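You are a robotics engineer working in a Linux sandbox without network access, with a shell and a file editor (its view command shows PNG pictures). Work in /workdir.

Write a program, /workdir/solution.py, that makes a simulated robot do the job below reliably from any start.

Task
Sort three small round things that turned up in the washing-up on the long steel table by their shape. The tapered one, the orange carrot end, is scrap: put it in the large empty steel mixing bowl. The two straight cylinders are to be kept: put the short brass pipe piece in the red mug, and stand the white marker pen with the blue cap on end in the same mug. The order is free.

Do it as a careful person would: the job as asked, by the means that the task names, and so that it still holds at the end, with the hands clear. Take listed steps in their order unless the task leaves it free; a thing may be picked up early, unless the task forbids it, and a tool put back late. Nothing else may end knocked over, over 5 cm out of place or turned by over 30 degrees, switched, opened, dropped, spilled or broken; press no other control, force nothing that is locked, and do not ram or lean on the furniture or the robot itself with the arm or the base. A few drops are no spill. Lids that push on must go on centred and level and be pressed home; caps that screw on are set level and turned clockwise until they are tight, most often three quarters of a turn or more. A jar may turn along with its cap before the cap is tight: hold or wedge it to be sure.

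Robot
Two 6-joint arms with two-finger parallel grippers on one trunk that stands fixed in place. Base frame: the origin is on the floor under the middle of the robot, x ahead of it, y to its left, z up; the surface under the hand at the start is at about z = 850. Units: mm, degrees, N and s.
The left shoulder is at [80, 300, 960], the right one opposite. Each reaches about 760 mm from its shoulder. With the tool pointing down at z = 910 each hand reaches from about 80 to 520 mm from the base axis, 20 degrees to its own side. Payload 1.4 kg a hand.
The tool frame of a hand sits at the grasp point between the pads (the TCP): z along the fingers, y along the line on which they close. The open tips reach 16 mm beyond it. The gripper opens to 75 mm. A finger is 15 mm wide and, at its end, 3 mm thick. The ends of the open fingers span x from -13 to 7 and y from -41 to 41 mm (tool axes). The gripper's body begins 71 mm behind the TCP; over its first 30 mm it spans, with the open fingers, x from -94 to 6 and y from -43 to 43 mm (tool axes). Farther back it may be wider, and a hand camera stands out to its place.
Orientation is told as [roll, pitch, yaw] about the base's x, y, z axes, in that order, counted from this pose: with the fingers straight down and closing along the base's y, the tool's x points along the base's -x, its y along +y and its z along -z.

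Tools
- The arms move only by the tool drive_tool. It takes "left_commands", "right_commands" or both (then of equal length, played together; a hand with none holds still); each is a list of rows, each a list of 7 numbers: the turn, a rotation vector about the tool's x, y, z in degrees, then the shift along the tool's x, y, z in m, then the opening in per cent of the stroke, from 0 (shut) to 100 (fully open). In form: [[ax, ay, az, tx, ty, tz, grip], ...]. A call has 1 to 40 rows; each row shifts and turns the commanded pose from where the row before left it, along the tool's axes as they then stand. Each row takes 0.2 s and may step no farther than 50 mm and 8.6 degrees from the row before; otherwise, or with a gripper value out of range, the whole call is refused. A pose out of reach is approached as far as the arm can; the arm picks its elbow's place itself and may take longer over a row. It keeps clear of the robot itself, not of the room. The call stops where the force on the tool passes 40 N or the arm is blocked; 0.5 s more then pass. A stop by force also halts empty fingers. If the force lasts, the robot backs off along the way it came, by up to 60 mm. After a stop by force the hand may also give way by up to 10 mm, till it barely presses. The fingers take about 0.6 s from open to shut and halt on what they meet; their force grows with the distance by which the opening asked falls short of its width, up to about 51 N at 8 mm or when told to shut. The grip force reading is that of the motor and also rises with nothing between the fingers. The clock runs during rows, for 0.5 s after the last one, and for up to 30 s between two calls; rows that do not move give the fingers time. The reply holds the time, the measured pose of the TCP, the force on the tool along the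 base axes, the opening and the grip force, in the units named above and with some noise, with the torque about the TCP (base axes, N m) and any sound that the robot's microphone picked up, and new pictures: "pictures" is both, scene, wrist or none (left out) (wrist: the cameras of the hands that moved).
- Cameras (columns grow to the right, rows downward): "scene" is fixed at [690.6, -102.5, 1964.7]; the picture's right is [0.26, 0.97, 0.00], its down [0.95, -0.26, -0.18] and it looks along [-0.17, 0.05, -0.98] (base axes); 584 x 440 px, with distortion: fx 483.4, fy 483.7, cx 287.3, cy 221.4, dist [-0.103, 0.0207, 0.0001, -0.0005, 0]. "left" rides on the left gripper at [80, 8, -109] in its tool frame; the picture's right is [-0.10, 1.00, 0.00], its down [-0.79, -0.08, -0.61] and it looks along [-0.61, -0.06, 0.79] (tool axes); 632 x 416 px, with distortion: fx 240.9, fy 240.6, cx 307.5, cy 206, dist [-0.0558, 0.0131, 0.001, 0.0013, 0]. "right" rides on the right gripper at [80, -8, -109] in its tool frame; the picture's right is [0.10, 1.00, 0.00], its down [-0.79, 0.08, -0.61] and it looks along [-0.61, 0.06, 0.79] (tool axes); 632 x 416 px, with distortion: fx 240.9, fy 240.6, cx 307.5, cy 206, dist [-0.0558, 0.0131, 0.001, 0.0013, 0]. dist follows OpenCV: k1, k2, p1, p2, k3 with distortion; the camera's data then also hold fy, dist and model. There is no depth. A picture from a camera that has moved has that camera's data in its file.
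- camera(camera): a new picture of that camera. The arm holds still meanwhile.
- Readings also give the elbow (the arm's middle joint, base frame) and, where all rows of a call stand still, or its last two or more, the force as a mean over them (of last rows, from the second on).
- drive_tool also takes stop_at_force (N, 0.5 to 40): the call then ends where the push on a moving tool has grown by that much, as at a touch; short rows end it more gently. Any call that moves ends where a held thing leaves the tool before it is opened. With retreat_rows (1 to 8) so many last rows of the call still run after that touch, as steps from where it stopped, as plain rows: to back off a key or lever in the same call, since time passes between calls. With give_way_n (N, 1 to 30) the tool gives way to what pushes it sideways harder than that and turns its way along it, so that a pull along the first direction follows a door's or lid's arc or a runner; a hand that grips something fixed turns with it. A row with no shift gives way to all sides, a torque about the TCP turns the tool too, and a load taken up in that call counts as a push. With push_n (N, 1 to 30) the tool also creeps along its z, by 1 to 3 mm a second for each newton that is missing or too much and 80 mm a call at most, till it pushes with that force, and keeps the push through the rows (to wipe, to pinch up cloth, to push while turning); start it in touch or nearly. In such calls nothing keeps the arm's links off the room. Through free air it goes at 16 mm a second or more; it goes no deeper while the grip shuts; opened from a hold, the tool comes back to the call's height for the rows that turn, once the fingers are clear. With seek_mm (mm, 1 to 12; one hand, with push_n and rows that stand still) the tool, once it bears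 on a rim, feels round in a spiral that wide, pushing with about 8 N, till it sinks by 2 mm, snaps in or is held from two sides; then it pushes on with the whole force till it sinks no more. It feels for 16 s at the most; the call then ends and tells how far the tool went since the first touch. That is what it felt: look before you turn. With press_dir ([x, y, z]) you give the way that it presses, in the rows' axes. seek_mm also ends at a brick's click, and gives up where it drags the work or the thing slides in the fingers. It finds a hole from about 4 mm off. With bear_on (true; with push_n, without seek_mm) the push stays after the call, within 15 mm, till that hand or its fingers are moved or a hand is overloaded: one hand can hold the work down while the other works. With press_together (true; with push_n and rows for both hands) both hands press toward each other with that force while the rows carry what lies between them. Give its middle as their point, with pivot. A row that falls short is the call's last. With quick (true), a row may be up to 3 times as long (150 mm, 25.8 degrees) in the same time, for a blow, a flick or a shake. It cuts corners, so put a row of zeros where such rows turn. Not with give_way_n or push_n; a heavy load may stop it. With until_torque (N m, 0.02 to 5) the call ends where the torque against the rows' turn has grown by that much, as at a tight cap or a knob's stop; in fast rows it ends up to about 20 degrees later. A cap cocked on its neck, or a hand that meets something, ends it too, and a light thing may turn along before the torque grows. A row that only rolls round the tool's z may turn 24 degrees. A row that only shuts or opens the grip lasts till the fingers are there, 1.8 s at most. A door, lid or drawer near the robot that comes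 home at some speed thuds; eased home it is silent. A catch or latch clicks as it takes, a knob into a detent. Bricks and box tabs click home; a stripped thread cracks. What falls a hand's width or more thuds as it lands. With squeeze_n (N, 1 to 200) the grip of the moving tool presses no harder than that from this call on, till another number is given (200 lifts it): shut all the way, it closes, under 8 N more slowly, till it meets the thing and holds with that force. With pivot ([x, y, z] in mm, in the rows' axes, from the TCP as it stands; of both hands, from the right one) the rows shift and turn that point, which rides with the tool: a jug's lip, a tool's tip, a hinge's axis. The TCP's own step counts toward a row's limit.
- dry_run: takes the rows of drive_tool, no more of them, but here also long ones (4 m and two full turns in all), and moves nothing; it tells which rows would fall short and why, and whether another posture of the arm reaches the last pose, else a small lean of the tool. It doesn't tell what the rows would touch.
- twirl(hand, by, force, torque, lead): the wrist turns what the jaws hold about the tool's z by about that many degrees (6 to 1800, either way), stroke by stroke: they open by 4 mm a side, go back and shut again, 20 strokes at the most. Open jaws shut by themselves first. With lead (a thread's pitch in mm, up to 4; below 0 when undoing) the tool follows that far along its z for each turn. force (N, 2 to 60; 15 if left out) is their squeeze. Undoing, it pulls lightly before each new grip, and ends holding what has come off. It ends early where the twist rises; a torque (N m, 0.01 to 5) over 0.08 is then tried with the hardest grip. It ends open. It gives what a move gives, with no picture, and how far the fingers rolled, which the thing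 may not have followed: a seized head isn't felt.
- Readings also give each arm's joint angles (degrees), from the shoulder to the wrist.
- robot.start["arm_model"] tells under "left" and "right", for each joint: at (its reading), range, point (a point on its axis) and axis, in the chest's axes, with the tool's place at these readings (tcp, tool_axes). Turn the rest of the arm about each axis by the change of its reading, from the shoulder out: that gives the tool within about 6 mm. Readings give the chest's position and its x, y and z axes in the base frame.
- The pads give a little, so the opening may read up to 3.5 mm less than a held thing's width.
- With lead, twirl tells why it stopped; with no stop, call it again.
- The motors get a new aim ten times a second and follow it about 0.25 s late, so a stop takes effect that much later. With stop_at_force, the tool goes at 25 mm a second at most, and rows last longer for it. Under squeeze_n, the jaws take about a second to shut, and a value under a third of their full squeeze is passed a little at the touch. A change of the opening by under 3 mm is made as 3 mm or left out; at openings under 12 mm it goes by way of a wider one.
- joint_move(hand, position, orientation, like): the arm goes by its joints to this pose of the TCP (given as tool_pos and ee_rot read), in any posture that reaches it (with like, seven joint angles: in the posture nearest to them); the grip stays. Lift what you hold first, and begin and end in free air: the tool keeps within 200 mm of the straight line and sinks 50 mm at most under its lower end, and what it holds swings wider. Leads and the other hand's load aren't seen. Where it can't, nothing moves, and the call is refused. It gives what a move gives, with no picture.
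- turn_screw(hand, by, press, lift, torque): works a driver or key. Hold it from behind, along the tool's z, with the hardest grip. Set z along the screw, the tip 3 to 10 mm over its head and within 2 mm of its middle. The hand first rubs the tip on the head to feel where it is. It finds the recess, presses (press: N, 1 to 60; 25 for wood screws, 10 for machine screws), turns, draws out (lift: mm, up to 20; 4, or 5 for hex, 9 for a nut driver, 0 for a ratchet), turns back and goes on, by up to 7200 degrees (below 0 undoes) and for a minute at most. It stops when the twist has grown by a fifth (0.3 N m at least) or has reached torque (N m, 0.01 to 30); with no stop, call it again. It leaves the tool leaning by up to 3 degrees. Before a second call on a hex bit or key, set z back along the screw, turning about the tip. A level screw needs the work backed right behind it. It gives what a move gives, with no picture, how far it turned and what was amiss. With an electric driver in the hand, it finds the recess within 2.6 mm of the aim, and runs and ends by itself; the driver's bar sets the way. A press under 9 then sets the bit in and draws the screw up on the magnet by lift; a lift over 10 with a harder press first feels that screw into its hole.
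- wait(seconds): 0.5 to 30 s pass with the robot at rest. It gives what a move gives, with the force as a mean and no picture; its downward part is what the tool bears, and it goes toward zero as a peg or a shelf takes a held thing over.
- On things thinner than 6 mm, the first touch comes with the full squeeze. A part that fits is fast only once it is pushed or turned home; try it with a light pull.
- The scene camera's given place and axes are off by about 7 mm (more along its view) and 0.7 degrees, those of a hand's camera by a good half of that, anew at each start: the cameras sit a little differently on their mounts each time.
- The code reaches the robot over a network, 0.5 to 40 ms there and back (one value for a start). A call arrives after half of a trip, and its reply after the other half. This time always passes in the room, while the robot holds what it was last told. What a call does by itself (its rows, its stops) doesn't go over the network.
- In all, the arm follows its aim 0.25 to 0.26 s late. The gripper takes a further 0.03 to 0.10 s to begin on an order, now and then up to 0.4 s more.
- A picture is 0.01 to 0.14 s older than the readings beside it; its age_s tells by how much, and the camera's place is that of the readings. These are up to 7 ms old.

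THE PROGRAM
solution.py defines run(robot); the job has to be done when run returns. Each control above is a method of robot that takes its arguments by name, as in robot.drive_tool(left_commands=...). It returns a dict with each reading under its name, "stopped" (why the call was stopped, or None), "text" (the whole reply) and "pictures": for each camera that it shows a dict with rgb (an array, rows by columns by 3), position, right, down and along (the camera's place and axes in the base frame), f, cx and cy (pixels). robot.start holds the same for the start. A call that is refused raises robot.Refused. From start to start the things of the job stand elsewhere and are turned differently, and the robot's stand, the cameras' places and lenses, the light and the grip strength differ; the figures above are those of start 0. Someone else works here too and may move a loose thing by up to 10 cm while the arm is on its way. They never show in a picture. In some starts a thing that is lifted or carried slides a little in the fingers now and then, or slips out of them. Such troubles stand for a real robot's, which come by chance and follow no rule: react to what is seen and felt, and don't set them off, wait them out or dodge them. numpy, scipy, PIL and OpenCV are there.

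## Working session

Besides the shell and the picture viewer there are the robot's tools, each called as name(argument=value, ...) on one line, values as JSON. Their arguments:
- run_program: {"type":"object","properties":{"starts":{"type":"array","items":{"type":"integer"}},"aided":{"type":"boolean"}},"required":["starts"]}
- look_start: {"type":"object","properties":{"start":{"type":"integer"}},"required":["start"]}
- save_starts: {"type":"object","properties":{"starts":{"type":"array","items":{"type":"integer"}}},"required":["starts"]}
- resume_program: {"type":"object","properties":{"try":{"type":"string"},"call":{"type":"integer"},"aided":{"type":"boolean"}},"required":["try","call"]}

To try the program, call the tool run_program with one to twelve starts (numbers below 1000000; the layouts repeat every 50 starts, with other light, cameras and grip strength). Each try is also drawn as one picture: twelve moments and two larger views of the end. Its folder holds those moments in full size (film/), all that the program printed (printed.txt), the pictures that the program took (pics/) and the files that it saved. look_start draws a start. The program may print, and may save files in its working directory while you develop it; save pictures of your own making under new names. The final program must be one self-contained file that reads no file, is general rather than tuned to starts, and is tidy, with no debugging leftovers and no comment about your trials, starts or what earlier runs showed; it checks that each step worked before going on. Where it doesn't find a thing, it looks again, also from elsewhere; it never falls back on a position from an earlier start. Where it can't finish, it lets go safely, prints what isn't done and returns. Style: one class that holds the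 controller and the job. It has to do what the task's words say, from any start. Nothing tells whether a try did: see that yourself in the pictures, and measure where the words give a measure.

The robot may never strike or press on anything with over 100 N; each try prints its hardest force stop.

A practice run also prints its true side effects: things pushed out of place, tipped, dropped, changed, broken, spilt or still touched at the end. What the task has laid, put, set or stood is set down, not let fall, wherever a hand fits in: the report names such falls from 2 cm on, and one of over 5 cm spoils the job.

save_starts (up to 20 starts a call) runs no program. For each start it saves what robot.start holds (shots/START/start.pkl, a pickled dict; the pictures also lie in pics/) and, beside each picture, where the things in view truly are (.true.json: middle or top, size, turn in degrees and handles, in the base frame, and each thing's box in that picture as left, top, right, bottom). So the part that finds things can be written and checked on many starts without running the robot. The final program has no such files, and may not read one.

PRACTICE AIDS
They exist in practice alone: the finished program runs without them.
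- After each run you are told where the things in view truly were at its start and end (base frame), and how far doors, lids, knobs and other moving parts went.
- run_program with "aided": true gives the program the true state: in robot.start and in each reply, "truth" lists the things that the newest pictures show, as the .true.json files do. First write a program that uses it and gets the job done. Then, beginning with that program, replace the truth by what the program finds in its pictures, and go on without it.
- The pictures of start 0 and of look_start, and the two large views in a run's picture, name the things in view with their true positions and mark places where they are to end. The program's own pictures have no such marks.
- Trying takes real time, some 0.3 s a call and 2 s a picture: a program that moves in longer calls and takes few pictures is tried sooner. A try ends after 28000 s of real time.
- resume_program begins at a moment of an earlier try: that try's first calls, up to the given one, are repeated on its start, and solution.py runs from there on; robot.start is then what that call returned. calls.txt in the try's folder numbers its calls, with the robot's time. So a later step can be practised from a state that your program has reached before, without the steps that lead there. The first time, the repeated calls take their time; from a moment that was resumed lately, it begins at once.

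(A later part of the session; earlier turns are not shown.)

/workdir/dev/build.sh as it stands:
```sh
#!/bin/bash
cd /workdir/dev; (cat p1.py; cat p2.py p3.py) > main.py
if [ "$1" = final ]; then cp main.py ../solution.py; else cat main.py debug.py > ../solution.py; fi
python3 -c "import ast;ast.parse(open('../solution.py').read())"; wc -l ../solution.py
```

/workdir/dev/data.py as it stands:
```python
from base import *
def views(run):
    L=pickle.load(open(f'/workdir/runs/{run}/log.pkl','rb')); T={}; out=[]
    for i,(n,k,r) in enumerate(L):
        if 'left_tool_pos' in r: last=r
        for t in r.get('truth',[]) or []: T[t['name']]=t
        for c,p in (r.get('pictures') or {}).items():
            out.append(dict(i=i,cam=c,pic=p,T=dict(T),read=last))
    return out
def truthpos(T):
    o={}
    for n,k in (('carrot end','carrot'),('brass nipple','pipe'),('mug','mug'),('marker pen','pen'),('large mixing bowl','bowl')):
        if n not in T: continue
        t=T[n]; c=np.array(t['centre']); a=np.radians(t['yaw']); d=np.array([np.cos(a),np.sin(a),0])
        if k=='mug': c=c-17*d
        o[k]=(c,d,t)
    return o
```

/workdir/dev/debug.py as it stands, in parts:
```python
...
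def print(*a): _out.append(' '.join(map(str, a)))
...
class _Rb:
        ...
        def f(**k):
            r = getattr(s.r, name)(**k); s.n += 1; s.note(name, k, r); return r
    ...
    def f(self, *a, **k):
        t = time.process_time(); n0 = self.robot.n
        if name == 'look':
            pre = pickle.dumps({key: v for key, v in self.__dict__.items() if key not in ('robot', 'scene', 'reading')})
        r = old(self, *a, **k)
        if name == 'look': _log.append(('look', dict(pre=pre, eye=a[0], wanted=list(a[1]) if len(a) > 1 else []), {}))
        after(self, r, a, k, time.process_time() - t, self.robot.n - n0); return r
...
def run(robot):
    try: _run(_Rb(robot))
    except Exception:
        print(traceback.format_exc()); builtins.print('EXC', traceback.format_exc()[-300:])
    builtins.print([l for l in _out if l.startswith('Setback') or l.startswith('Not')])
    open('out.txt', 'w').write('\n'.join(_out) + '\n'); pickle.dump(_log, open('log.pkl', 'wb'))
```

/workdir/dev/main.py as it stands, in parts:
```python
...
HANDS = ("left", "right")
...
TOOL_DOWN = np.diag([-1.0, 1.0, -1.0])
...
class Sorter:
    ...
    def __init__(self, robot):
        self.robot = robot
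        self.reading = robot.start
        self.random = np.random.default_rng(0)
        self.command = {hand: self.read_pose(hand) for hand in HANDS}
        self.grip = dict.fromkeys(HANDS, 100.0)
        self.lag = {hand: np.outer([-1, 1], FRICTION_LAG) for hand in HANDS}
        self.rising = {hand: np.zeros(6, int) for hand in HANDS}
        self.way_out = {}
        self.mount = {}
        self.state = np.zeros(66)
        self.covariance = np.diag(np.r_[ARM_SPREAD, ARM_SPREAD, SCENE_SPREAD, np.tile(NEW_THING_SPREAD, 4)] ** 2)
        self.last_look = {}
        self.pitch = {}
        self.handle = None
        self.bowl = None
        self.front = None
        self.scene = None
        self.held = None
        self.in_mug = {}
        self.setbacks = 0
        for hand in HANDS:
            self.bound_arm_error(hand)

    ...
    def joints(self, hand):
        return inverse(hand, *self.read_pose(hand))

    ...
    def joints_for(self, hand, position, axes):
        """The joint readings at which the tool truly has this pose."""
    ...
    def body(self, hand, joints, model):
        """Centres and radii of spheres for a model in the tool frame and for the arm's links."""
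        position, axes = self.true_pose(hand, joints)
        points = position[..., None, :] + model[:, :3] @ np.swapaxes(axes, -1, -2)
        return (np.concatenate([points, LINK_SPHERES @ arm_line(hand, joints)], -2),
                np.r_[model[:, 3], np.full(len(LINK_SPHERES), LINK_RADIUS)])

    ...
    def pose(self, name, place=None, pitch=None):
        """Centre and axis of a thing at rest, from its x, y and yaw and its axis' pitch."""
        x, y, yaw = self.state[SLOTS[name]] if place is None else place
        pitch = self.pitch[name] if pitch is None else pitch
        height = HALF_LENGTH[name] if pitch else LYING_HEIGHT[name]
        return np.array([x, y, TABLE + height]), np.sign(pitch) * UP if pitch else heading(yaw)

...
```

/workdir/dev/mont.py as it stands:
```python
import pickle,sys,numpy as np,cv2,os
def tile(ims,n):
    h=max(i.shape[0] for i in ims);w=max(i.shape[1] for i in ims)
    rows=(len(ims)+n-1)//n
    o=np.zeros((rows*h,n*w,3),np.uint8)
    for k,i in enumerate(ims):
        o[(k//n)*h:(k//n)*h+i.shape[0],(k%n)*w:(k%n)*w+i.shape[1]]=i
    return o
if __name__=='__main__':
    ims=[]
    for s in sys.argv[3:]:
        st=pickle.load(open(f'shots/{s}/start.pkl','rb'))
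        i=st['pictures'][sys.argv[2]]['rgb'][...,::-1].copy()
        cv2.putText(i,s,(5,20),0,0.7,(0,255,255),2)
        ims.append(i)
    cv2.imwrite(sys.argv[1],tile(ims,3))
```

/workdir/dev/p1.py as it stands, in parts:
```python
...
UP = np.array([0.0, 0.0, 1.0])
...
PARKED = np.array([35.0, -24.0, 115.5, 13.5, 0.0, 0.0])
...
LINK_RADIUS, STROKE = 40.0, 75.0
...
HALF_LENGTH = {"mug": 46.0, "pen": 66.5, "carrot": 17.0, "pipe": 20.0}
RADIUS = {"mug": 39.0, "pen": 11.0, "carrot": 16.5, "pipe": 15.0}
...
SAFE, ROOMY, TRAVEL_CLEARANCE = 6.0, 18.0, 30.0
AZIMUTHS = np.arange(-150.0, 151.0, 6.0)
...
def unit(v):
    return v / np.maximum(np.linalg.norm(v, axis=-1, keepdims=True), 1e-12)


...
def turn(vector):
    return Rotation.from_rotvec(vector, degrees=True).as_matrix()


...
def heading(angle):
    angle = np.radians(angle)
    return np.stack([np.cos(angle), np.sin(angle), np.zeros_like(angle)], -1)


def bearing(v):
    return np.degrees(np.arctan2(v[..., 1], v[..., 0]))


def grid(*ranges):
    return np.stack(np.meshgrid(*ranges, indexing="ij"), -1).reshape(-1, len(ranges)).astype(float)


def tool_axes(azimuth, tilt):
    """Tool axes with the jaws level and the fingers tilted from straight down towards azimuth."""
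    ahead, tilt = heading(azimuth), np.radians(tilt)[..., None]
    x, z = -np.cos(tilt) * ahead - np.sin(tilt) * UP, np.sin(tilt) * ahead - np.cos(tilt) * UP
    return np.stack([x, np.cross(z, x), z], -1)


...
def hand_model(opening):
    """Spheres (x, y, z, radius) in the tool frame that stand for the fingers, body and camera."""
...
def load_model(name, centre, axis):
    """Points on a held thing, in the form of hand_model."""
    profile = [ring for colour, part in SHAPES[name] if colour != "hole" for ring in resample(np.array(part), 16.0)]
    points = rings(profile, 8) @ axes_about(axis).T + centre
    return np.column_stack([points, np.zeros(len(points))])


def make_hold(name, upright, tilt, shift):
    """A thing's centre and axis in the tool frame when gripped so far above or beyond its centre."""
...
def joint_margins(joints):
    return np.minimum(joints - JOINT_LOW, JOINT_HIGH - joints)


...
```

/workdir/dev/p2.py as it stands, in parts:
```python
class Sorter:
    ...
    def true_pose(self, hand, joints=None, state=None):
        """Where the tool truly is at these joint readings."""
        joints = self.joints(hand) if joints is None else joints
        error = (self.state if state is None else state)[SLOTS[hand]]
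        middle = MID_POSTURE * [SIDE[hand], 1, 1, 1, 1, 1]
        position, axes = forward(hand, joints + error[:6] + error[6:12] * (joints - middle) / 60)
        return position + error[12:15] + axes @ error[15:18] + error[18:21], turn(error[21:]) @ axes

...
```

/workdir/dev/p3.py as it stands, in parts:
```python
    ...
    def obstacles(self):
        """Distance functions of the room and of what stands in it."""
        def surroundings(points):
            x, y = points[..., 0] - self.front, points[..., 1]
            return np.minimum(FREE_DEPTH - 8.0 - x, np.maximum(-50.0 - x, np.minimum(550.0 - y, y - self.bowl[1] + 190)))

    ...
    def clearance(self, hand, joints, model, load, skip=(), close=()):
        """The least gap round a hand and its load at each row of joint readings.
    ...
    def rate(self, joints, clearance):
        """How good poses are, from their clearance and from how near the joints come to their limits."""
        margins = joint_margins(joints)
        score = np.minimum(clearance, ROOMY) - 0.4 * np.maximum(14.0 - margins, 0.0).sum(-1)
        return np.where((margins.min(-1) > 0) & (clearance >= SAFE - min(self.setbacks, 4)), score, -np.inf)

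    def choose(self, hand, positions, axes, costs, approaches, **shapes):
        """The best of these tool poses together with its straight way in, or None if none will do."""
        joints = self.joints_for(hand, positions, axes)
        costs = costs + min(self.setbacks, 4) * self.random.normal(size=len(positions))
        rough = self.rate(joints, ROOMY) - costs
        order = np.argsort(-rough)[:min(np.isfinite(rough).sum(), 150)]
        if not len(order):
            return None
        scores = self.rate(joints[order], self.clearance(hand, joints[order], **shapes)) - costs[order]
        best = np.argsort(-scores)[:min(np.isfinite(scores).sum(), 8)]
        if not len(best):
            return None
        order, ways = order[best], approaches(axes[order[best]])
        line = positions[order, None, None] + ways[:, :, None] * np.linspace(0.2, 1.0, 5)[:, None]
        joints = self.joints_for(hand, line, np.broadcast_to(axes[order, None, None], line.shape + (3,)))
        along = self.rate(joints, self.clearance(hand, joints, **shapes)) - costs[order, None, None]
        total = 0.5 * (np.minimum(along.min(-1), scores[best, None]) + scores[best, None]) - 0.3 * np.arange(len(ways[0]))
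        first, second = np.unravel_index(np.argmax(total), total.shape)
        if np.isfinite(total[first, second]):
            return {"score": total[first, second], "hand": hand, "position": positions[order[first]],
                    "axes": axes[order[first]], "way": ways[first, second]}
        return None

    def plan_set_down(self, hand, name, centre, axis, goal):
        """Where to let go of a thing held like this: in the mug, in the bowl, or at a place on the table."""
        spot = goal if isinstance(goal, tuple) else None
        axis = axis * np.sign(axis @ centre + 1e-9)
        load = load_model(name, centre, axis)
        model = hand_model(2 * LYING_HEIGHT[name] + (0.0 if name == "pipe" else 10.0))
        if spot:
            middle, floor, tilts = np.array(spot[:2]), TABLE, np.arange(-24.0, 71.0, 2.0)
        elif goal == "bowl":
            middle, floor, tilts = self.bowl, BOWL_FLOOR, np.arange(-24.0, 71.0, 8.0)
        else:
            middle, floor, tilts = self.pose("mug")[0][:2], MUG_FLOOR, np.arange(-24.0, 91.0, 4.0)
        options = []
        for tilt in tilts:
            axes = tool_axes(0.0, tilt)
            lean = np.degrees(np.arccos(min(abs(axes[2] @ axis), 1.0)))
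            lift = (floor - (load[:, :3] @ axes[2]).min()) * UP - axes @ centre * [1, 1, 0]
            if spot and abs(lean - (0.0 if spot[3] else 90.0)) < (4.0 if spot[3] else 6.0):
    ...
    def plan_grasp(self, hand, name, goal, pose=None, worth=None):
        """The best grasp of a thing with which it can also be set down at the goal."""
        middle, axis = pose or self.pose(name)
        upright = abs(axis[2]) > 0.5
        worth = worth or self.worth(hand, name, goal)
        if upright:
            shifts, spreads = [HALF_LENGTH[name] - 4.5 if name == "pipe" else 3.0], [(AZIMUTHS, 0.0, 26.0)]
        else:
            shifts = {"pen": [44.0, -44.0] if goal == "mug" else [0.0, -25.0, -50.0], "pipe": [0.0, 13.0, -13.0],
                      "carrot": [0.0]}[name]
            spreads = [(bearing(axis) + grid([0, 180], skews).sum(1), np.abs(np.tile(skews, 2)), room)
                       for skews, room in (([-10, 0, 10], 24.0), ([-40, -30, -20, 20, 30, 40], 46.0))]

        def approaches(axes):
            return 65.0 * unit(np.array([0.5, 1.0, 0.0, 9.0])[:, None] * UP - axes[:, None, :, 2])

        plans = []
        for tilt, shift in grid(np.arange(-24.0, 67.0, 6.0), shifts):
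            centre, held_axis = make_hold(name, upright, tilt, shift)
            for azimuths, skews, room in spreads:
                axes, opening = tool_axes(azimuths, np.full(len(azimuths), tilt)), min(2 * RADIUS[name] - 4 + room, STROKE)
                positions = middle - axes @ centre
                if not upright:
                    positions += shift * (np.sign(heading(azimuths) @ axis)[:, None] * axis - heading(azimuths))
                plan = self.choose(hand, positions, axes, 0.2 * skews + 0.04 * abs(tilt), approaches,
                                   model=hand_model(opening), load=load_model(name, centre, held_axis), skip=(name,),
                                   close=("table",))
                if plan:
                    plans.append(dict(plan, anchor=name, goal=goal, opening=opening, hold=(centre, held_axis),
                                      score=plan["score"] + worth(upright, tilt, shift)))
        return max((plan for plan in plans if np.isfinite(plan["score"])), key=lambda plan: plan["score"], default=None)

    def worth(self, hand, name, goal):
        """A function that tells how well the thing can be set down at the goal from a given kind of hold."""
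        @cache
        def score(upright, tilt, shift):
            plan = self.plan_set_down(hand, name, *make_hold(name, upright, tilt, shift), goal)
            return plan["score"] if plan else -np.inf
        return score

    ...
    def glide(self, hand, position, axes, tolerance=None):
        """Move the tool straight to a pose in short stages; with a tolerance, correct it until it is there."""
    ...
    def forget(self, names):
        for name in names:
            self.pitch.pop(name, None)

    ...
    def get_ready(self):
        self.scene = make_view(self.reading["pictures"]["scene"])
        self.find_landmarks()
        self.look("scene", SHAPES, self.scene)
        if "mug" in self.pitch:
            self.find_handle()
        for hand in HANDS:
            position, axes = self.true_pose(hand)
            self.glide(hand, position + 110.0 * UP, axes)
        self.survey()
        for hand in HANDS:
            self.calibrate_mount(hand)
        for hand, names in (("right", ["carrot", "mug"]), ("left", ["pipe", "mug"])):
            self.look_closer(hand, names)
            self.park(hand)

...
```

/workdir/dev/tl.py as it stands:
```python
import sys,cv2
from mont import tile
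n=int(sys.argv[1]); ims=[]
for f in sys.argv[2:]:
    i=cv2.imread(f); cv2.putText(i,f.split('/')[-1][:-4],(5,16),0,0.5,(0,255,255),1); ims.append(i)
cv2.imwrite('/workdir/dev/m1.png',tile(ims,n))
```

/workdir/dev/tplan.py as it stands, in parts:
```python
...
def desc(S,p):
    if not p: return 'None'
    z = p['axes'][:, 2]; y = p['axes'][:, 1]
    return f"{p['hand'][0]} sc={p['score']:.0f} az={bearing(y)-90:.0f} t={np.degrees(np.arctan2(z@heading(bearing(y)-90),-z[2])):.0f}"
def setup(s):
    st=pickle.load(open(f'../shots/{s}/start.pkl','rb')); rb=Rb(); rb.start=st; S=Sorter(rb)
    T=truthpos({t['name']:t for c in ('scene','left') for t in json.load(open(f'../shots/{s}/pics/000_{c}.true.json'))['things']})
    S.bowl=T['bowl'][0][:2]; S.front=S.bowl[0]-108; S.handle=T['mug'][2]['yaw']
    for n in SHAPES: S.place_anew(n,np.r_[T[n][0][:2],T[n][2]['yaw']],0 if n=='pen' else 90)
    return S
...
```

```bash
cd /workdir/dev && cat > t4.py <<'E'
from tplan import *
def best(S,h,rollmax,zg=873.,tmax=80):
    c=S.pose('carrot')[0].copy(); c[2]=zg
    g=grid(np.arange(-180,180,5),np.arange(-40,tmax+1,4),np.arange(-rollmax,rollmax+1,8) if rollmax else [0])
    R=tool_axes(g[:,0],g[:,1]); ah=heading(g[:,0])
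    R=turn(ah*g[:,2:3])@R
    P=c-R@np.array([0,0,5.])
    q=S.joints_for(h,P,R); ok=joint_margins(q).min(1)>0
    if not ok.any(): return 'unreach'
    q,g=q[ok],g[ok]; m=hand_model(50.)
    cl=np.concatenate([S.clearance(h,q[i:i+500],m,np.zeros((0,4)),skip=('carrot',),close=('table',)) for i in range(0,len(q),500)])
    i=np.argmax(np.minimum(cl,25)+0.1*np.minimum(joint_margins(q).min(1),15)-0.05*abs(g[:,2])); pts,rad=S.body(h,q[i],m)
    b={k:((f(pts)-rad).min().round(),int((f(pts)-rad).argmin())) for k,f in S.obstacles().items() if k!='carrot'}
    k=min((k for k in b if k!='table'),key=lambda k:b[k][0])
    return f"{cl[i]:.0f} {g[i]} m{joint_margins(q[i]).min():.0f} {k}{b[k][1]}"
for s in (list(map(int,sys.argv[1:])) or sorted(map(int,os.listdir('../shots')))):
    S=setup(s); S.forget(['pipe','pen'])
    print(s,'c',S.pose('carrot')[0][:2],' | '.join(f"{h[0]}{r}: {best(S,h,r)}" for h in ('right','left') for r in (0,24)),flush=True)
E
timeout 550 python3 t4.py
```

```text
0 c [496. -54.] r0: 29 [135. -32.   0.] m18 bowl155 | r24: 29 [135. -32.   0.] m18 bowl155 | l0: 22 [-75.  44.   0.] m46 bowl43 | l24: 25 [ 75. -20.  -8.] m6 handle137
1 c [598.  11.] r0: 3 [-10.  52.   0.] m25 bowl127 | r24: 9 [ 25.  44. -16.] m28 bowl137 | l0: 4 [-50.  44.   0.] m31 handle151 | l24: 9 [ 25.  44. -16.] m32 bowl137
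2 c [623. -43.] r0: 3 [-20.  52.   0.] m20 bowl102 | r24: 7 [ 0. 52. -8.] m35 bowl132 | l0: 3 [-20.  52.   0.] m26 bowl102 | l24: 7 [ 0. 52. -8.] m21 bowl132
3 c [ 629. -103.] r0: -0 [-35.  56.   0.] m21 bowl101 | r24: 24 [135. -32.  -8.] m2 bowl155 | l0: -0 [-35.  56.   0.] m10 bowl101 | l24: 7 [-15.  52. -16.] m2 bowl132
4 c [514.  40.] r0: 29 [-20.  44.   0.] m20 mug39 | r24: 29 [-20.  44.   0.] m20 mug39 | l0: 25 [-55.  40.   0.] m60 mug136 | l24: 25 [-55.  40.   0.] m60 mug136
5 c [515.  35.] r0: 29 [-20.  44.   0.] m22 bowl104 | r24: 29 [-20.  44.   0.] m22 bowl104 | l0: 32 [-100.   40.    0.] m17 bowl43 | l24: 32 [-100.   40.    0.] m17 bowl43
6 c [470. -63.] r0: 29 [-45.  32.   0.] m19 bowl104 | r24: 29 [-45.  32.   0.] m19 bowl104 | l0: 32 [-105.   40.    0.] m16 bowl43 | l24: 32 [-105.   40.    0.] m16 bowl43
7 c [470. -52.] r0: 28 [-45.  24.   0.] m15 bowl104 | r24: 28 [-45.  24.   0.] m15 bowl104 | l0: 28 [-105.   40.    0.] m20 handle146 | l24: 28 [-105.   40.    0.] m20 handle146
8 c [495.  77.] r0: 32 [-10.  40.   0.] m15 mug104 | r24: 32 [-10.  40.   0.] m15 mug104 | l0: 29 [-135.  -32.    0.] m18 mug0 | l24: 29 [-135.  -32.    0.] m18 mug0
10 c [500. -49.] r0: 29 [135. -32.   0.] m16 bowl155 | r24: 29 [135. -32.   0.] m16 bowl155 | l0: 25 [-75.  44.   0.] m46 bowl104 | l24: 25 [-75.  44.   0.] m46 bowl104
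11 c [523. -41.] r0: 29 [140. -32.   0.] m13 bowl155 | r24: 29 [140. -32.   0.] m13 bowl155 | l0: 20 [-75.  44.   0.] m38 mug146 | l24: 20 [-75.  44.   0.] m38 mug146
12 c [475. 126.] r0: 29 [ 0. 44.  0.] m18 mug104 | r24: 29 [ 0. 44.  0.] m18 mug104 | l0: 29 [-130.  -32.    0.] m20 bowl149 | l24: 29 [-130.  -32.    0.] m20 bowl149
13 c [478.  30.] r0: 27 [-30.  40.   0.] m17 bowl104 | r24: 27 [-30.  40.   0.] m17 bowl104 | l0: 25 [-140.  -28.    0.] m17 bowl148 | l24: 25 [-140.  -28.    0.] m17 bowl148
14 c [548. -54.] r0: 29 [140. -32.   0.] m9 bowl155 | r24: 27 [130. -28.  -8.] m18 bowl155 | l0: 22 [-75.  44.   0.] m21 bowl43 | l24: 22 [-75.  44.   0.] m21 bowl43
15 c [478.  26.] r0: 32 [-30.  36.   0.] m15 mug43 | r24: 32 [-30.  36.   0.] m15 mug43 | l0: 29 [-140.  -32.    0.] m19 bowl148 | l24: 29 [-140.  -32.    0.] m19 bowl148
16 c [528. -25.] r0: 29 [-35.  44.   0.] m21 bowl104 | r24: 29 [-35.  44.   0.] m21 bowl104 | l0: 29 [-90.  44.   0.] m21 handle136 | l24: 29 [-90.  44.   0.] m21 handle136
17 c [474.   2.] r0: 29 [145. -32.   0.] m16 bowl155 | r24: 29 [145. -32.   0.] m16 bowl155 | l0: 26 [-80.  44.   0.] m47 bowl43 | l24: 26 [-80.  44.   0.] m47 bowl43
18 c [503.  22.] r0: 29 [-30.  44.   0.] m16 mug42 | r24: 29 [-30.  44.   0.] m16 mug42 | l0: 29 [-140.  -32.    0.] m16 bowl148 | l24: 29 [-140.  -32.    0.] m16 bowl148
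19 c [533.  -5.] r0: 28 [145. -32.   0.] m9 handle122 | r24: 28 [145. -32.   0.] m9 handle122 | l0: 7 [-55.  52.   0.] m59 handle155 | l24: 10 [-50.  48. -16.] m51 bowl101
20 c [468. -67.] r0: 28 [-50.  32.   0.] m16 bowl104 | r24: 28 [-50.  32.   0.] m16 bowl104 | l0: 32 [-105.   40.    0.] m16 bowl43 | l24: 32 [-105.   40.    0.] m16 bowl43
21 c [499. -69.] r0: 26 [-45.  40.   0.] m20 bowl104 | r24: 26 [-45.  40.   0.] m20 bowl104 | l0: 26 [-85.  36.   0.] m16 handle141 | l24: 26 [-85.  36.   0.] m16 handle141
22 c [520.  83.] r0: 29 [-5. 44.  0.] m16 handle103 | r24: 29 [-5. 44.  0.] m16 handle103 | l0: 29 [-100.   44.    0.] m15 handle49 | l24: 29 [-100.   44.    0.] m15 handle49
23 c [514. -44.] r0: 29 [140. -32.   0.] m13 mug61 | r24: 29 [140. -32.   0.] m13 mug61 | l0: 20 [-70.  44.   0.] m45 bowl104 | l24: 20 [-70.  44.   0.] m45 bowl104
24 c [488. -15.] r0: 29 [-40.  44.   0.] m16 bowl104 | r24: 29 [-40.  44.   0.] m16 bowl104 | l0: 26 [-100.   36.    0.] m21 mug146 | l24: 26 [-100.   36.    0.] m21 mug146
25 c [466.  -1.] r0: 32 [-35.  32.   0.] m16 handle43 | r24: 32 [-35.  32.   0.] m16 handle43 | l0: 29 [-145.  -32.    0.] m17 handle0 | l24: 29 [-145.  -32.    0.] m17 handle0
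26 c [593.  85.] r0: 19 [25. 48.  0.] m16 mug100 | r24: 19 [25. 48.  0.] m16 mug100 | l0: 28 [-75.  44.   0.] m21 mug38 | l24: 28 [-75.  44.   0.] m21 mug38
27 c [462.  60.] r0: 32 [-25.  40.   0.] m16 handle43 | r24: 32 [-25.  40.   0.] m16 handle43 | l0: 29 [-140.  -32.    0.] m17 bowl148 | l24: 29 [-140.  -32.    0.] m17 bowl148
28 c [526.  34.] r0: 29 [-20.  44.   0.] m17 mug103 | r24: 29 [-20.  44.   0.] m17 mug103 | l0: 27 [-95.  40.   0.] m21 mug38 | l24: 27 [-95.  40.   0.] m21 mug38
29 c [524. -29.] r0: 29 [140. -32.   0.] m14 mug61 | r24: 29 [140. -32.   0.] m14 mug61 | l0: 24 [-60.  44.   0.] m50 bowl104 | l24: 24 [-60.  44.   0.] m50 bowl104
```

```bash
cd /workdir/dev && python3 - <<'E'
s=open('p3.py').read()
a=s.index("        rough = self.rate(joints, ROOMY) - costs"); b=s.index("        line = positions[order")
s=s[:a]+'''        bounds, scores = self.rate(joints, ROOMY) - costs, np.full(len(joints), -np.inf)
        order = np.argsort(-bounds)[:np.isfinite(bounds).sum()]
        for batch in np.array_split(order, len(order) // 100 + 1):
            if len(batch) and bounds[batch[0]] > scores.max():
                scores[batch] = self.rate(joints[batch], self.clearance(hand, joints[batch], **shapes)) - costs[batch]
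        order = np.argsort(-scores)[:min(np.isfinite(scores).sum(), 8)]
        if not len(order):
            return None
        ways, scores = approaches(axes[order]), scores[order, None]
'''+s[b:]
s=s.replace("total = 0.5 * (np.minimum(along.min(-1), scores[best, None]) + scores[best, None]) - 0.3 * np.arange(len(ways[0]))","total = (np.minimum(along.min(-1), scores) + scores) / 2 - 0.3 * np.arange(len(ways[0]))")
a=s.index("        if upright:\n            shifts, spreads"); b=s.index("    def worth(")
s=s[:a]+'''        if upright:
            shifts = [HALF_LENGTH[name] - 4.5] if name == "pipe" else [3.0, 9.0]
            styles = [(grid(AZIMUTHS, [0], [0]), 22.0, 0.0), (grid(AZIMUTHS, [0], np.arange(-24, 25, 8)), 13.0, 5.0)]
        else:
            shifts = {"pen": [44.0, -44.0] if goal == "mug" else [0.0, -25.0, -50.0], "pipe": [0.0, 13.0, -13.0],
                      "carrot": [0.0]}[name]
            styles = [(grid(bearing(axis) + [0, 180], skews, [0]), room, 0.0)
                      for skews, room in (([-10, 0, 10], 20.0), ([-40, -30, -20, 20, 30, 40], 44.0))]

        def approaches(axes):
            return 65.0 * unit(np.array([0.5, 1.0, 0.0, 9.0])[:, None] * UP - axes[:, None, :, 2])

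        plans = []
        for tilt, shift in grid(np.arange(-36.0, 67.0, 6.0), shifts):
            centre, held_axis = make_hold(name, upright, tilt, shift)
            for angles, room, cost in styles:
                azimuth, skew, roll = angles.T
                ahead, opening = heading(azimuth + skew), min(2 * RADIUS[name] + room, STROKE)
                axes = turn(roll[:, None] * ahead) @ tool_axes(azimuth + skew, np.full(len(angles), tilt))
                along = UP if upright else np.sign(ahead @ axis)[:, None] * axis
                positions = middle + shift * along - axes @ (centre + shift * held_axis)
                costs = cost + 0.2 * abs(skew) + 0.25 * abs(roll) + 0.08 * abs(tilt - 20) + 0.3 * shift * (name == "carrot")
                plan = self.choose(hand, positions, axes, costs, approaches, model=hand_model(opening),
                                   load=load_model(name, centre, held_axis), skip=(name,), close=("table",))
                if plan:
                    plans.append(dict(plan, anchor=name, goal=goal, opening=opening, hold=(centre, held_axis),
                                      score=plan["score"] + worth(upright, tilt, shift)))
        return max((plan for plan in plans if np.isfinite(plan["score"])), key=lambda plan: plan["score"], default=None)

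'''+s[b:]
s=s.replace("np.arange(-24.0, 71.0, 2.0)","np.arange(-36.0, 71.0, 2.0)").replace("np.arange(-24.0, 71.0, 8.0)","np.arange(-36.0, 71.0, 6.0)")
s=s.replace("grid(bearing(axis) + [0, 180], skews","grid(bearing(axis) + np.array([0, 180]), skews")
open('p3.py','w').write(s)
s=open('tplan.py').read()
s=s.replace('''-z[2])):.0f}"''','''-z[2])):.0f}"+(f" R{np.degrees(np.arcsin(y[2])):.0f}" if abs(y[2])>.02 else '')''')
open('tplan.py','w').write(s)
E
./build.sh; export OMP_NUM_THREADS=1; (timeout 550 python3 tplan.py 0 1 2 3 4 5 6 7 8 10 11 12 13 14 15 > a.txt &  timeout 550 python3 tplan.py 16 17 18 19 20 21 22 23 24 25 26 27 28 29 > b.txt; wait); cat a.txt b.txt
```

```text
1335 ../solution.py
0  | pipe l sc=5 az=-78 t=54 / sc=-10 az=-30 t=56 fall=36 2s | carrot r sc=28 az=-222 t=-24 / sc=16 az=-108 t=-24 1s | pen>[485. -25. -68.] l sc=30 az=-76 t=48 / sc=16 az=-76 t=46 6s | pen l sc=12 az=74 t=-12 / sc=13 az=-30 t=72 0s
1  | pipe l sc=15 az=-60 t=30 / sc=-2 az=-24 t=32 fall=20 2s | carrot r sc=13 az=6 t=48 R-8 / sc=16 az=18 t=48 0s | pen l sc=4 az=-250 t=-30 / sc=10 az=-24 t=60 0s
2  | pipe l sc=11 az=-78 t=42 / sc=-5 az=-24 t=40 fall=24 2s | carrot r sc=13 az=0 t=48 R-8 / sc=16 az=18 t=48 0s | pen>[535. 250. -90.] l sc=39 az=-26 t=30 / sc=13 az=-82 t=28 5s | pen l sc=19 az=-262 t=-12 / sc=12 az=-30 t=76 1s
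3  | pipe l sc=-1 az=-78 t=54 / sc=-16 az=-30 t=64 fall=43 2s | carrot r sc=17 az=-12 t=49 R-16 / sc=16 az=18 t=48 0s | pen l sc=11 az=-133 t=-12 / sc=13 az=-30 t=72 0s
4  | pipe l sc=14 az=-78 t=42 / sc=-3 az=-24 t=40 fall=24 2s | carrot r sc=33 az=30 t=30 / sc=17 az=-12 t=24 1s | pen l sc=13 az=-262 t=-12 / sc=12 az=-18 t=76 0s
5  | pipe l sc=5 az=-6 t=54 / sc=-10 az=-12 t=56 fall=36 1s | carrot r sc=31 az=-6 t=42 / sc=16 az=-18 t=42 1s | pen>[535. 375. -90.] l sc=40 az=-9 t=30 / sc=14 az=82 t=28 5s | pen l sc=20 az=-98 t=-12 / sc=13 az=0 t=72 1s
6  | pipe r sc=8 az=-6 t=48 / sc=-8 az=24 t=48 fall=30 2s | carrot r sc=35 az=-6 t=24 / sc=18 az=-12 t=24 1s | pen l sc=19 az=-57 t=12 / sc=11 az=-36 t=88 1s
7  | pipe r sc=6 az=6 t=54 / sc=-9 az=24 t=48 fall=29 1s | carrot r sc=35 az=-6 t=24 / sc=18 az=-12 t=24 1s | pen>[485. -50. -68.] l sc=37 az=-18 t=24 / sc=16 az=-68 t=22 3s | pen r sc=12 az=-218 t=-18 / sc=12 az=24 t=68 1s
8  | pipe l sc=8 az=-78 t=48 / sc=-8 az=-24 t=48 fall=30 2s | carrot r sc=33 az=24 t=30 / sc=17 az=-12 t=24 1s | pen l sc=19 az=-120 t=-12 / sc=12 az=-30 t=76 1s
10  | pipe l sc=5 az=-78 t=54 / sc=-10 az=-24 t=56 fall=36 2s | carrot r sc=27 az=-222 t=-24 / sc=16 az=-108 t=-24 1s | pen>[485. -25. -90.] l sc=34 az=-4 t=30 / sc=16 az=-82 t=28 6s | pen l sc=14 az=78 t=-12 / sc=13 az=-18 t=72 0s
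11  | pipe l sc=8 az=-78 t=48 / sc=-8 az=-24 t=48 fall=30 2s | carrot r sc=25 az=-216 t=-30 / sc=15 az=-108 t=-24 1s | pen l sc=13 az=27 t=18 / sc=9 az=-24 t=88 1s
12  | pipe l sc=8 az=-60 t=48 / sc=-8 az=-24 t=48 fall=30 1s | carrot r sc=32 az=36 t=36 / sc=16 az=24 t=24 1s | pen l sc=20 az=-255 t=12 / sc=11 az=-24 t=88 1s
13  | pipe l sc=8 az=-60 t=48 / sc=-8 az=-24 t=48 fall=30 2s | carrot r sc=35 az=30 t=24 / sc=18 az=-6 t=24 1s | pen l sc=12 az=-249 t=-12 / sc=12 az=-18 t=76 0s
14  | pipe l sc=4 az=-60 t=54 / sc=-11 az=-18 t=56 fall=36 2s | carrot r sc=22 az=-216 t=-30 / sc=13 az=-12 t=42 1s | pen>[535. 250. -90.] l sc=38 az=-75 t=48 / sc=14 az=-82 t=46 4s | pen l sc=20 az=-262 t=-12 / sc=13 az=-6 t=72 1s
15  | pipe l sc=8 az=-78 t=48 / sc=-8 az=-24 t=48 fall=30 2s | carrot r sc=35 az=0 t=24 / sc=18 az=-12 t=24 2s | pen l sc=5 az=-238 t=-30 / sc=12 az=-24 t=56 0s
16  | pipe l sc=-1 az=-78 t=54 / sc=-16 az=-30 t=64 fall=43 2s | carrot r sc=33 az=12 t=24 / sc=16 az=0 t=24 1s | pen l sc=15 az=-250 t=-12 / sc=13 az=-24 t=72 1s
17  | pipe l sc=13 az=-60 t=42 / sc=-3 az=-24 t=40 fall=24 1s | carrot r sc=27 az=-36 t=48 / sc=16 az=18 t=48 1s | pen l sc=20 az=-72 t=12 / sc=11 az=-24 t=88 1s
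18  | pipe l sc=8 az=-78 t=48 / sc=-8 az=-24 t=48 fall=30 2s | carrot r sc=35 az=30 t=24 / sc=18 az=-12 t=24 1s | pen>[485. 250. -90.] l sc=43 az=-24 t=24 / sc=15 az=-82 t=22 5s | pen l sc=20 az=-82 t=12 / sc=11 az=-24 t=88 1s
19  | pipe l sc=5 az=-90 t=12 R16 / sc=-3 az=-24 t=24 fall=17 2s | carrot r sc=22 az=-210 t=-30 / sc=15 az=-102 t=-24 1s | pen l sc=5 az=-251 t=-18 / sc=6 az=-24 t=72 0s
20  | pipe r sc=8 az=-6 t=48 / sc=-8 az=24 t=48 fall=30 2s | carrot r sc=35 az=-6 t=24 / sc=18 az=-12 t=24 1s | pen l sc=10 az=-135 t=-30 / sc=12 az=-48 t=60 0s
21  | pipe r sc=7 az=-6 t=48 / sc=-9 az=24 t=48 fall=30 2s | carrot r sc=35 az=6 t=24 / sc=18 az=-12 t=24 1s | pen>[485.  25. -90.] l sc=35 az=-76 t=42 / sc=16 az=-90 t=40 4s | pen l sc=16 az=80 t=-12 / sc=12 az=-24 t=76 1s
22  | pipe l sc=3 az=-60 t=54 / sc=-12 az=-24 t=56 fall=36 1s | carrot r sc=31 az=30 t=42 / sc=16 az=-18 t=42 1s | pen>[535. 250. -90.] l sc=37 az=-63 t=36 / sc=13 az=-82 t=34 4s | pen l sc=20 az=-262 t=-12 / sc=13 az=-24 t=72 1s
23  | pipe r sc=8 az=-12 t=48 / sc=-8 az=24 t=48 fall=30 2s | carrot r sc=26 az=-216 t=-24 / sc=16 az=-108 t=-24 1s | pen l sc=4 az=-248 t=-24 / sc=12 az=-24 t=64 0s
24  | pipe l sc=8 az=-84 t=48 / sc=-8 az=-24 t=48 fall=30 2s | carrot r sc=35 az=30 t=24 / sc=18 az=-12 t=24 1s | pen l sc=13 az=-122 t=-24 / sc=12 az=-18 t=64 0s
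25  | pipe r sc=6 az=6 t=54 / sc=-9 az=24 t=48 fall=29 1s | carrot r sc=35 az=-6 t=24 / sc=18 az=-12 t=24 2s | pen l sc=12 az=-129 t=-18 / sc=12 az=-24 t=68 0s
26  | pipe l sc=-1 az=-78 t=54 / sc=-16 az=-42 t=64 fall=43 2s | carrot r sc=29 az=30 t=48 / sc=16 az=18 t=48 1s | pen>[535. 250. -90.] l sc=39 az=1 t=30 / sc=13 az=-82 t=28 4s | pen l sc=20 az=-262 t=-12 / sc=13 az=-30 t=72 1s
27  | pipe l sc=8 az=-78 t=48 / sc=-8 az=-24 t=48 fall=30 2s | carrot r sc=35 az=30 t=24 / sc=18 az=-12 t=24 1s | pen>[485. 250. -90.] l sc=43 az=-7 t=24 / sc=15 az=-82 t=22 4s | pen l sc=20 az=-82 t=12 / sc=11 az=-24 t=88 1s
28  | pipe r sc=7 az=36 t=48 / sc=-9 az=18 t=48 fall=30 1s | carrot r sc=33 az=48 t=30 / sc=17 az=-12 t=24 1s | pen l sc=17 az=-112 t=-30 / sc=12 az=-18 t=60 0s
29  | pipe l sc=8 az=-12 t=48 / sc=-8 az=-24 t=48 fall=30 1s | carrot r sc=28 az=-36 t=48 / sc=16 az=18 t=48 1s | pen l sc=18 az=-56 t=18 / sc=9 az=-24 t=88 1s
```

run_program(starts=[4], aided=true)

```text
start 4: the program ran to its end; ended at 0 s after 0 calls; force stops 0; side effects: none; picture: runs/008_start4/film.png
truly, at the start (base frame, mm): carrot end middle [514.0, 40.0, 867.0], turned 38.0 degrees; large mixing bowl middle [558.0, -275.0, 908.0], turned -90.0 degrees; brass nipple middle [503.0, 107.0, 870.0], turned 18.0 degrees; mug middle [611.0, 77.0, 896.0], turned -84.0 degrees; marker pen middle [552.0, 207.0, 859.0], turned 128.0 degrees; stemmed glass middle [715.0, -455.0, 918.0], turned -90.0 degrees; brass stand middle [762.0, -195.0, 970.0], turned -82.0 degrees; long tongs middle [494.0, -627.0, 863.0], turned -77.0 degrees; teaspoon middle [815.0, -341.0, 971.0], turned -86.0 degrees; table spoon middle [820.0, -305.0, 1000.0], turned -110.0 degrees; serving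 spoon middle [687.0, -549.0, 1004.0], turned 99.0 degrees; table fork middle [820.0, -316.0, 986.0], turned -96.0 degrees; tongs arm middle [543.0, -640.0, 860.0], turned to -0.0 degrees (shut 0.0, open 14.0); serving spoon middle [650.0, -572.0, 993.0], turned 136.0 degrees; table fork middle [811.0, -352.0, 1004.0], turned -68.0 degrees; griddle turner middle [573.0, -645.0, 996.0], turned -75.0 degrees
truly, at the end (base frame, mm): carrot end middle [514.0, 40.0, 867.0], turned 38.0 degrees; large mixing bowl middle [558.0, -275.0, 908.0], turned -90.0 degrees; brass nipple middle [503.0, 107.0, 870.0], turned 18.0 degrees; mug middle [611.0, 77.0, 896.0], turned -84.0 degrees; marker pen middle [552.0, 207.0, 859.0], turned 128.0 degrees; stemmed glass middle [715.0, -455.0, 918.0], turned -90.0 degrees; brass stand middle [762.0, -195.0, 970.0], turned -82.0 degrees; long tongs middle [494.0, -627.0, 863.0], turned -77.0 degrees; teaspoon middle [815.0, -341.0, 971.0], turned -86.0 degrees; table spoon middle [820.0, -305.0, 1000.0], turned -110.0 degrees; serving spoon middle [687.0, -549.0, 1004.0], turned 99.0 degrees; table fork middle [820.0, -316.0, 986.0], turned -96.0 degrees; tongs arm middle [543.0, -640.0, 860.0], turned to -0.0 degrees (shut 0.0, open 14.0); serving spoon middle [650.0, -572.0, 993.0], turned 136.0 degrees; table fork middle [811.0, -352.0, 1004.0], turned -68.0 degrees; griddle turner middle [573.0, -645.0, 996.0], turned -75.0 degrees
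truly, parts that move: tongs arm turns from 0 (shut) to 14 (open) degrees: -0 at the start, -0 to -0 on the way, -0 at the end
EXC .0 * heading(self.handle) + 3.0 * UP, UP, 33.0, 17.0)
                                              ~~~~~~~^^^^^^^^^^^^^
  File "solution.py", line 96, in heading
    angle = np.radians(angle)
TypeError: loop of ufunc does not support argument 0 of type NoneType which has no callable radians method

[]
```

```bash
cd /workdir/dev && sed -i 's/self.handle = None/self.handle = 0.0/' p2.py && ./build.sh && cat > tdry.py <<'E'
# smoke test: fake robot that returns start pictures and ideal kinematics
import pickle,sys,numpy as np,copy
src=open('main.py').read()+open('debug.py').read()
exec(src)
st=pickle.load(open('../shots/4/start.pkl','rb'))
class Fake:
    class Refused(Exception): pass
    def __init__(s): s.start=st; s.r={k:v for k,v in st.items() if k!='pictures'}; s.r['stopped']=None
    def camera(s,camera): return {'pictures':{camera:st['pictures'][camera]}}
    def drive_tool(s,**k):
        for h in HANDS:
            for row in k.get(h+'_commands',[]):
                R=Rotation.from_euler('xyz',s.r[h+'_ee_rot'],degrees=True).as_matrix()@TOOL_DOWN
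                s.r[h+'_tool_pos']=(np.array(s.r[h+'_tool_pos'])+R@row[3:6]*1000).tolist(); s.r[h+'_ee_rot']=Rotation.from_matrix(R@turn(row[:3])@TOOL_DOWN).as_euler('xyz',degrees=True).tolist(); s.r[h+'_opening']=row[6]*.75
        return dict(s.r)
    def joint_move(s,hand,position,orientation): s.r[hand+'_tool_pos']=position; s.r[hand+'_ee_rot']=orientation; return dict(s.r)
run(Fake())
E
timeout 200 python3 tdry.py; head -40 out.txt | cut -c1-220
```

```text
1335 ../solution.py
EXC  1257, in work
  File "<string>", line 1249, in get_ready
  File "<string>", line 1100, in survey
  File "<string>", line 1089, in park
  File "<string>", line 1079, in travel
  File "<string>", line 1305, in f
  File "<string>", line 1011, in plan_route
RuntimeError: no clear way for the right arm

[]
[0] t=0 look scene gone=[] carrot@[505.5  27.4] mug@[601.6  83. ] pen@[544.6 196.9] pipe@[494.9  95.4] (0.6s)
    route left n=68 clear=[139. 156. 134. 111.  91.  74.  61.  57.  51.  39.  31.  27.] (0.1s)
Traceback (most recent call last):
  File "<string>", line 1331, in run
  File "<string>", line 1273, in run
  File "<string>", line 1257, in work
  File "<string>", line 1249, in get_ready
  File "<string>", line 1100, in survey
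  File "<string>", line 1089, in park
  File "<string>", line 1079, in travel
  File "<string>", line 1305, in f
  File "<string>", line 1011, in plan_route
RuntimeError: no clear way for the right arm
```

```bash
cd /workdir/dev && wc -l p1.py p2.py p3.py && cat > t5.py <<'E'
from tplan import *
S=setup(4); h='right'
p,R=S.true_pose(h); print(p, S.joints(h)); q=S.joints_for(h,p+110*UP,R); print(q)
g=PARKED*[-1,1,1,1,1,1]
for t in np.linspace(0,1,11):
    j=q+t*(g-q); pts,rad=S.body(h,j,hand_model(75.))
    print(S.true_pose(h,j)[0],{k:(int((f(pts)-rad).min()),int((f(pts)-rad).argmin())) for k,f in S.obstacles().items() if k in('bowl','surroundings','table')})
E
python3 t5.py
```

```text
  419 p1.py
  356 p2.py
  498 p3.py
 1273 total
[ 496. -300.  878.] [-0. 52. 53. 75.  0.  0.]
[ -0.  60.  14. 106.   0.   0.]
[ 482. -300.  980.] {'table': (113, 81), 'surroundings': (98, 122), 'bowl': (61, 61)}
[ 495. -327. 1001.] {'table': (134, 81), 'surroundings': (67, 122), 'bowl': (58, 61)}
[ 502. -354. 1023.] {'table': (156, 61), 'surroundings': (37, 122), 'bowl': (56, 61)}
[ 503. -382. 1044.] {'table': (177, 61), 'surroundings': (8, 122), 'bowl': (65, 61)}
[ 498. -409. 1066.] {'table': (188, 156), 'surroundings': (-17, 122), 'bowl': (82, 111)}
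[ 487. -435. 1085.] {'table': (195, 156), 'surroundings': (-39, 122), 'bowl': (106, 111)}
[ 471. -458. 1103.] {'table': (200, 156), 'surroundings': (-58, 122), 'bowl': (122, 50)}
[ 451. -478. 1119.] {'table': (201, 156), 'surroundings': (-48, 123), 'bowl': (138, 0)}
[ 427. -495. 1133.] {'table': (200, 156), 'surroundings': (-23, 124), 'bowl': (155, 0)}
[ 400. -508. 1143.] {'table': (197, 156), 'surroundings': (-18, 55), 'bowl': (170, 155)}
[ 371. -518. 1150.] {'table': (190, 156), 'surroundings': (-6, 21), 'bowl': (177, 155)}
```

```bash
cd /workdir/dev && python3 - <<'E'
import json
for s in (4,2,1):
  for t in json.load(open(f'../shots/{s}/pics/000_scene.true.json'))['things']:
    if any(k in t['name'] for k in ('turner','bowl','bottle','serving','glass','stand')): print(s,t['name'],t.get('centre'),t.get('size'),t.get('yaw'),t.get('top'))
E
ls ../runs/007_start0/film | head -20; python3 tl.py 2 ../runs/007_start0/film/$(ls ../runs/007_start0/film | head -1) ../runs/007_start0/film/$(ls ../runs/007_start0/film | tail -1)
```

```text
4 large mixing bowl [558.0, -275.0, 908.0] [370.0, 370.0, 116.0] -90.0 None
4 stemmed glass [715.0, -455.0, 918.0] [64.0, 62.0, 135.0] -90.0 None
4 brass stand [762.0, -195.0, 970.0] [163.0, 74.0, 241.0] -82.0 None
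4 serving spoon [687.0, -549.0, 1004.0] [283.0, 64.0, 21.0] 99.0 None
4 serving spoon [650.0, -572.0, 993.0] [283.0, 64.0, 21.0] 136.0 None
4 griddle turner [573.0, -645.0, 996.0] [420.0, 60.0, 25.0] -75.0 None
2 large mixing bowl [608.0, -275.0, 908.0] [370.0, 370.0, 116.0] -90.0 None
1 large mixing bowl [558.0, -225.0, 908.0] [370.0, 370.0, 116.0] -90.0 None
1 griddle turner [573.0, -595.0, 996.0] [420.0, 60.0, 25.0] -75.0 None
1 serving spoon [650.0, -522.0, 993.0] [283.0, 64.0, 21.0] 136.0 None
1 serving spoon [634.0, -557.0, 1000.0] [283.0, 64.0, 21.0] 119.0 None
1 stemmed glass [715.0, -405.0, 918.0] [64.0, 62.0, 135.0] -90.0 None
1 serving spoon [687.0, -499.0, 1004.0] [283.0, 64.0, 21.0] 99.0 None
1 serving spoon [658.0, -584.0, 997.0] [283.0, 64.0, 21.0] 92.0 None
00_0s.png
01_5s.png
02_5s.png
03_5s.png
04_10s.png
05_17s.png
06_17s.png
07_23s.png
08_29s.png
09_34s.png
10_34s.png
11_37s.png
```

View /workdir/runs/007_start0/film.png

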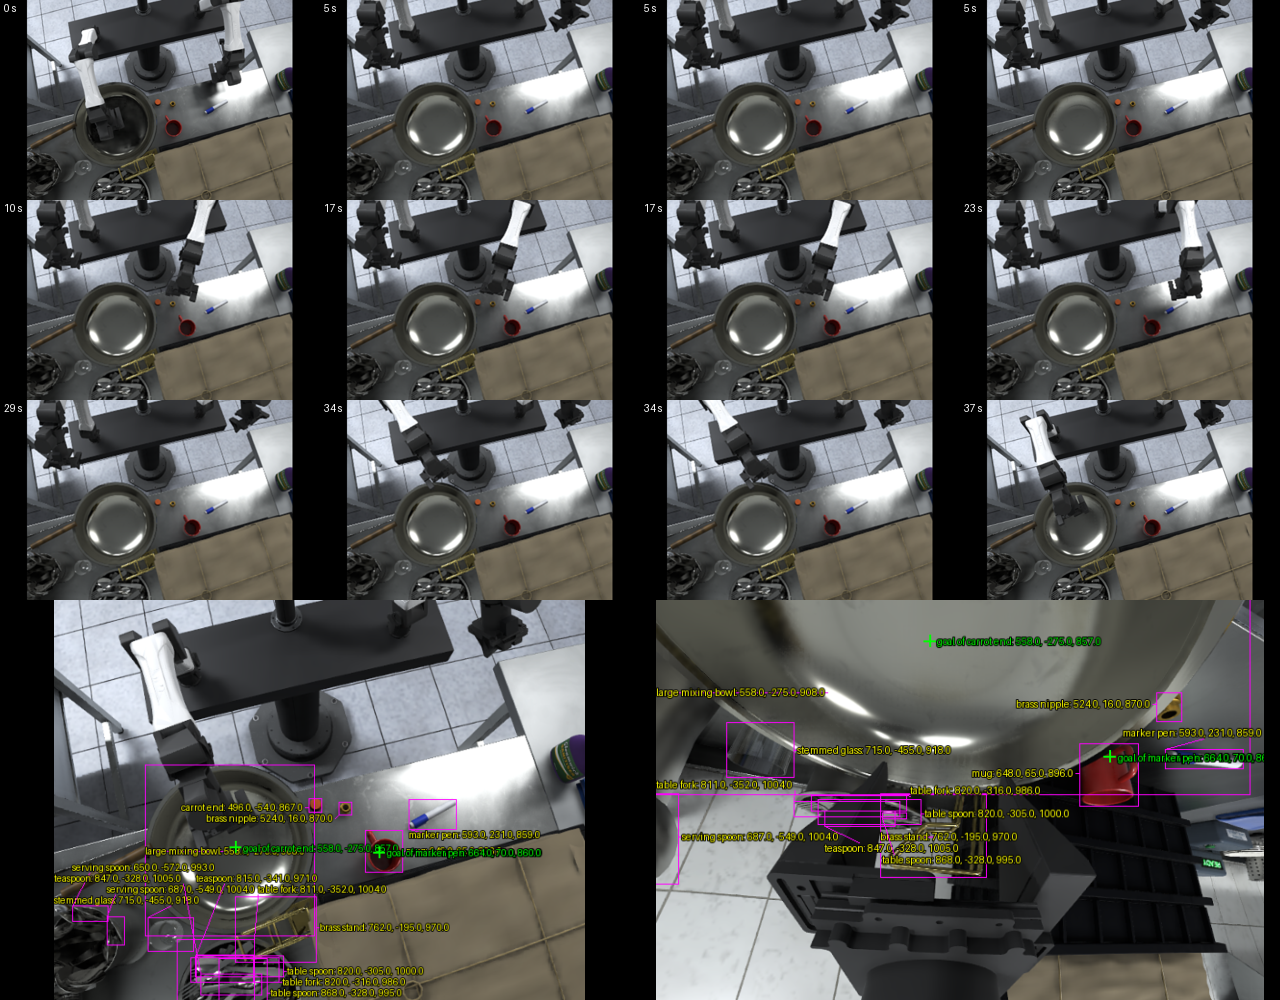

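```bash
cd /workdir/dev && python3 - <<'E'
s=open('p3.py').read()
s=s.replace("np.maximum(-50.0 - x, np.minimum(550.0 - y, y - self.bowl[1] + 190))","np.maximum(20.0 - x, np.minimum(550.0 - y, y - self.bowl[1] + 160))")
s=s.replace("self.glide(hand, position + 110.0 * UP, axes)","self.glide(hand, position + [-20.0, 0.0, 130.0], turn([0.0, -25.0, 0.0]) @ axes)")
open('p3.py','w').write(s)
E
./build.sh; timeout 200 python3 tdry.py; head -60 out.txt | cut -c1-220
```

```text
1335 ../solution.py
EXC Traceback (most recent call last):
  File "<string>", line 1331, in run
  File "<string>", line 1273, in run
  File "<string>", line 1257, in work
  File "<string>", line 1253, in get_ready
  File "<string>", line 1113, in look_closer
  File "<string>", line 1127, in is_done
KeyError: 'mug'

[]
[0] t=0 look scene gone=[] carrot@[505.5  27.4] mug@[601.6  83. ] pen@[544.6 196.9] pipe@[494.9  95.4] (0.6s)
    route left n=32 clear=[150. 158. 138. 118.  99.  79.  64.  64.  72.  81.  61.] (0.1s)
    route right n=79 clear=[84. 75. 66. 59. 52. 47. 43. 36. 40. 64. 57. 51.] (0.1s)
[18] t=0 look scene gone=[] carrot@[505.3  27.5] mug@[601.4  83.1] pen@[544.4 197. ] pipe@[494.6  95.4] (0.7s)
[19] opening left 35 -> 35.0 f=0.1
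[21] opening left 75 -> 75.0 f=0.1
mount left [-14.6 -14.6 -14.6]
[23] opening right 35 -> 35.0 f=0.0
[25] opening right 75 -> 75.0 f=0.0
mount right [-14.6 -14.6 -14.6]
Traceback (most recent call last):
  File "<string>", line 1331, in run
  File "<string>", line 1273, in run
  File "<string>", line 1257, in work
  File "<string>", line 1253, in get_ready
  File "<string>", line 1113, in look_closer
  File "<string>", line 1127, in is_done
KeyError: 'mug'
```

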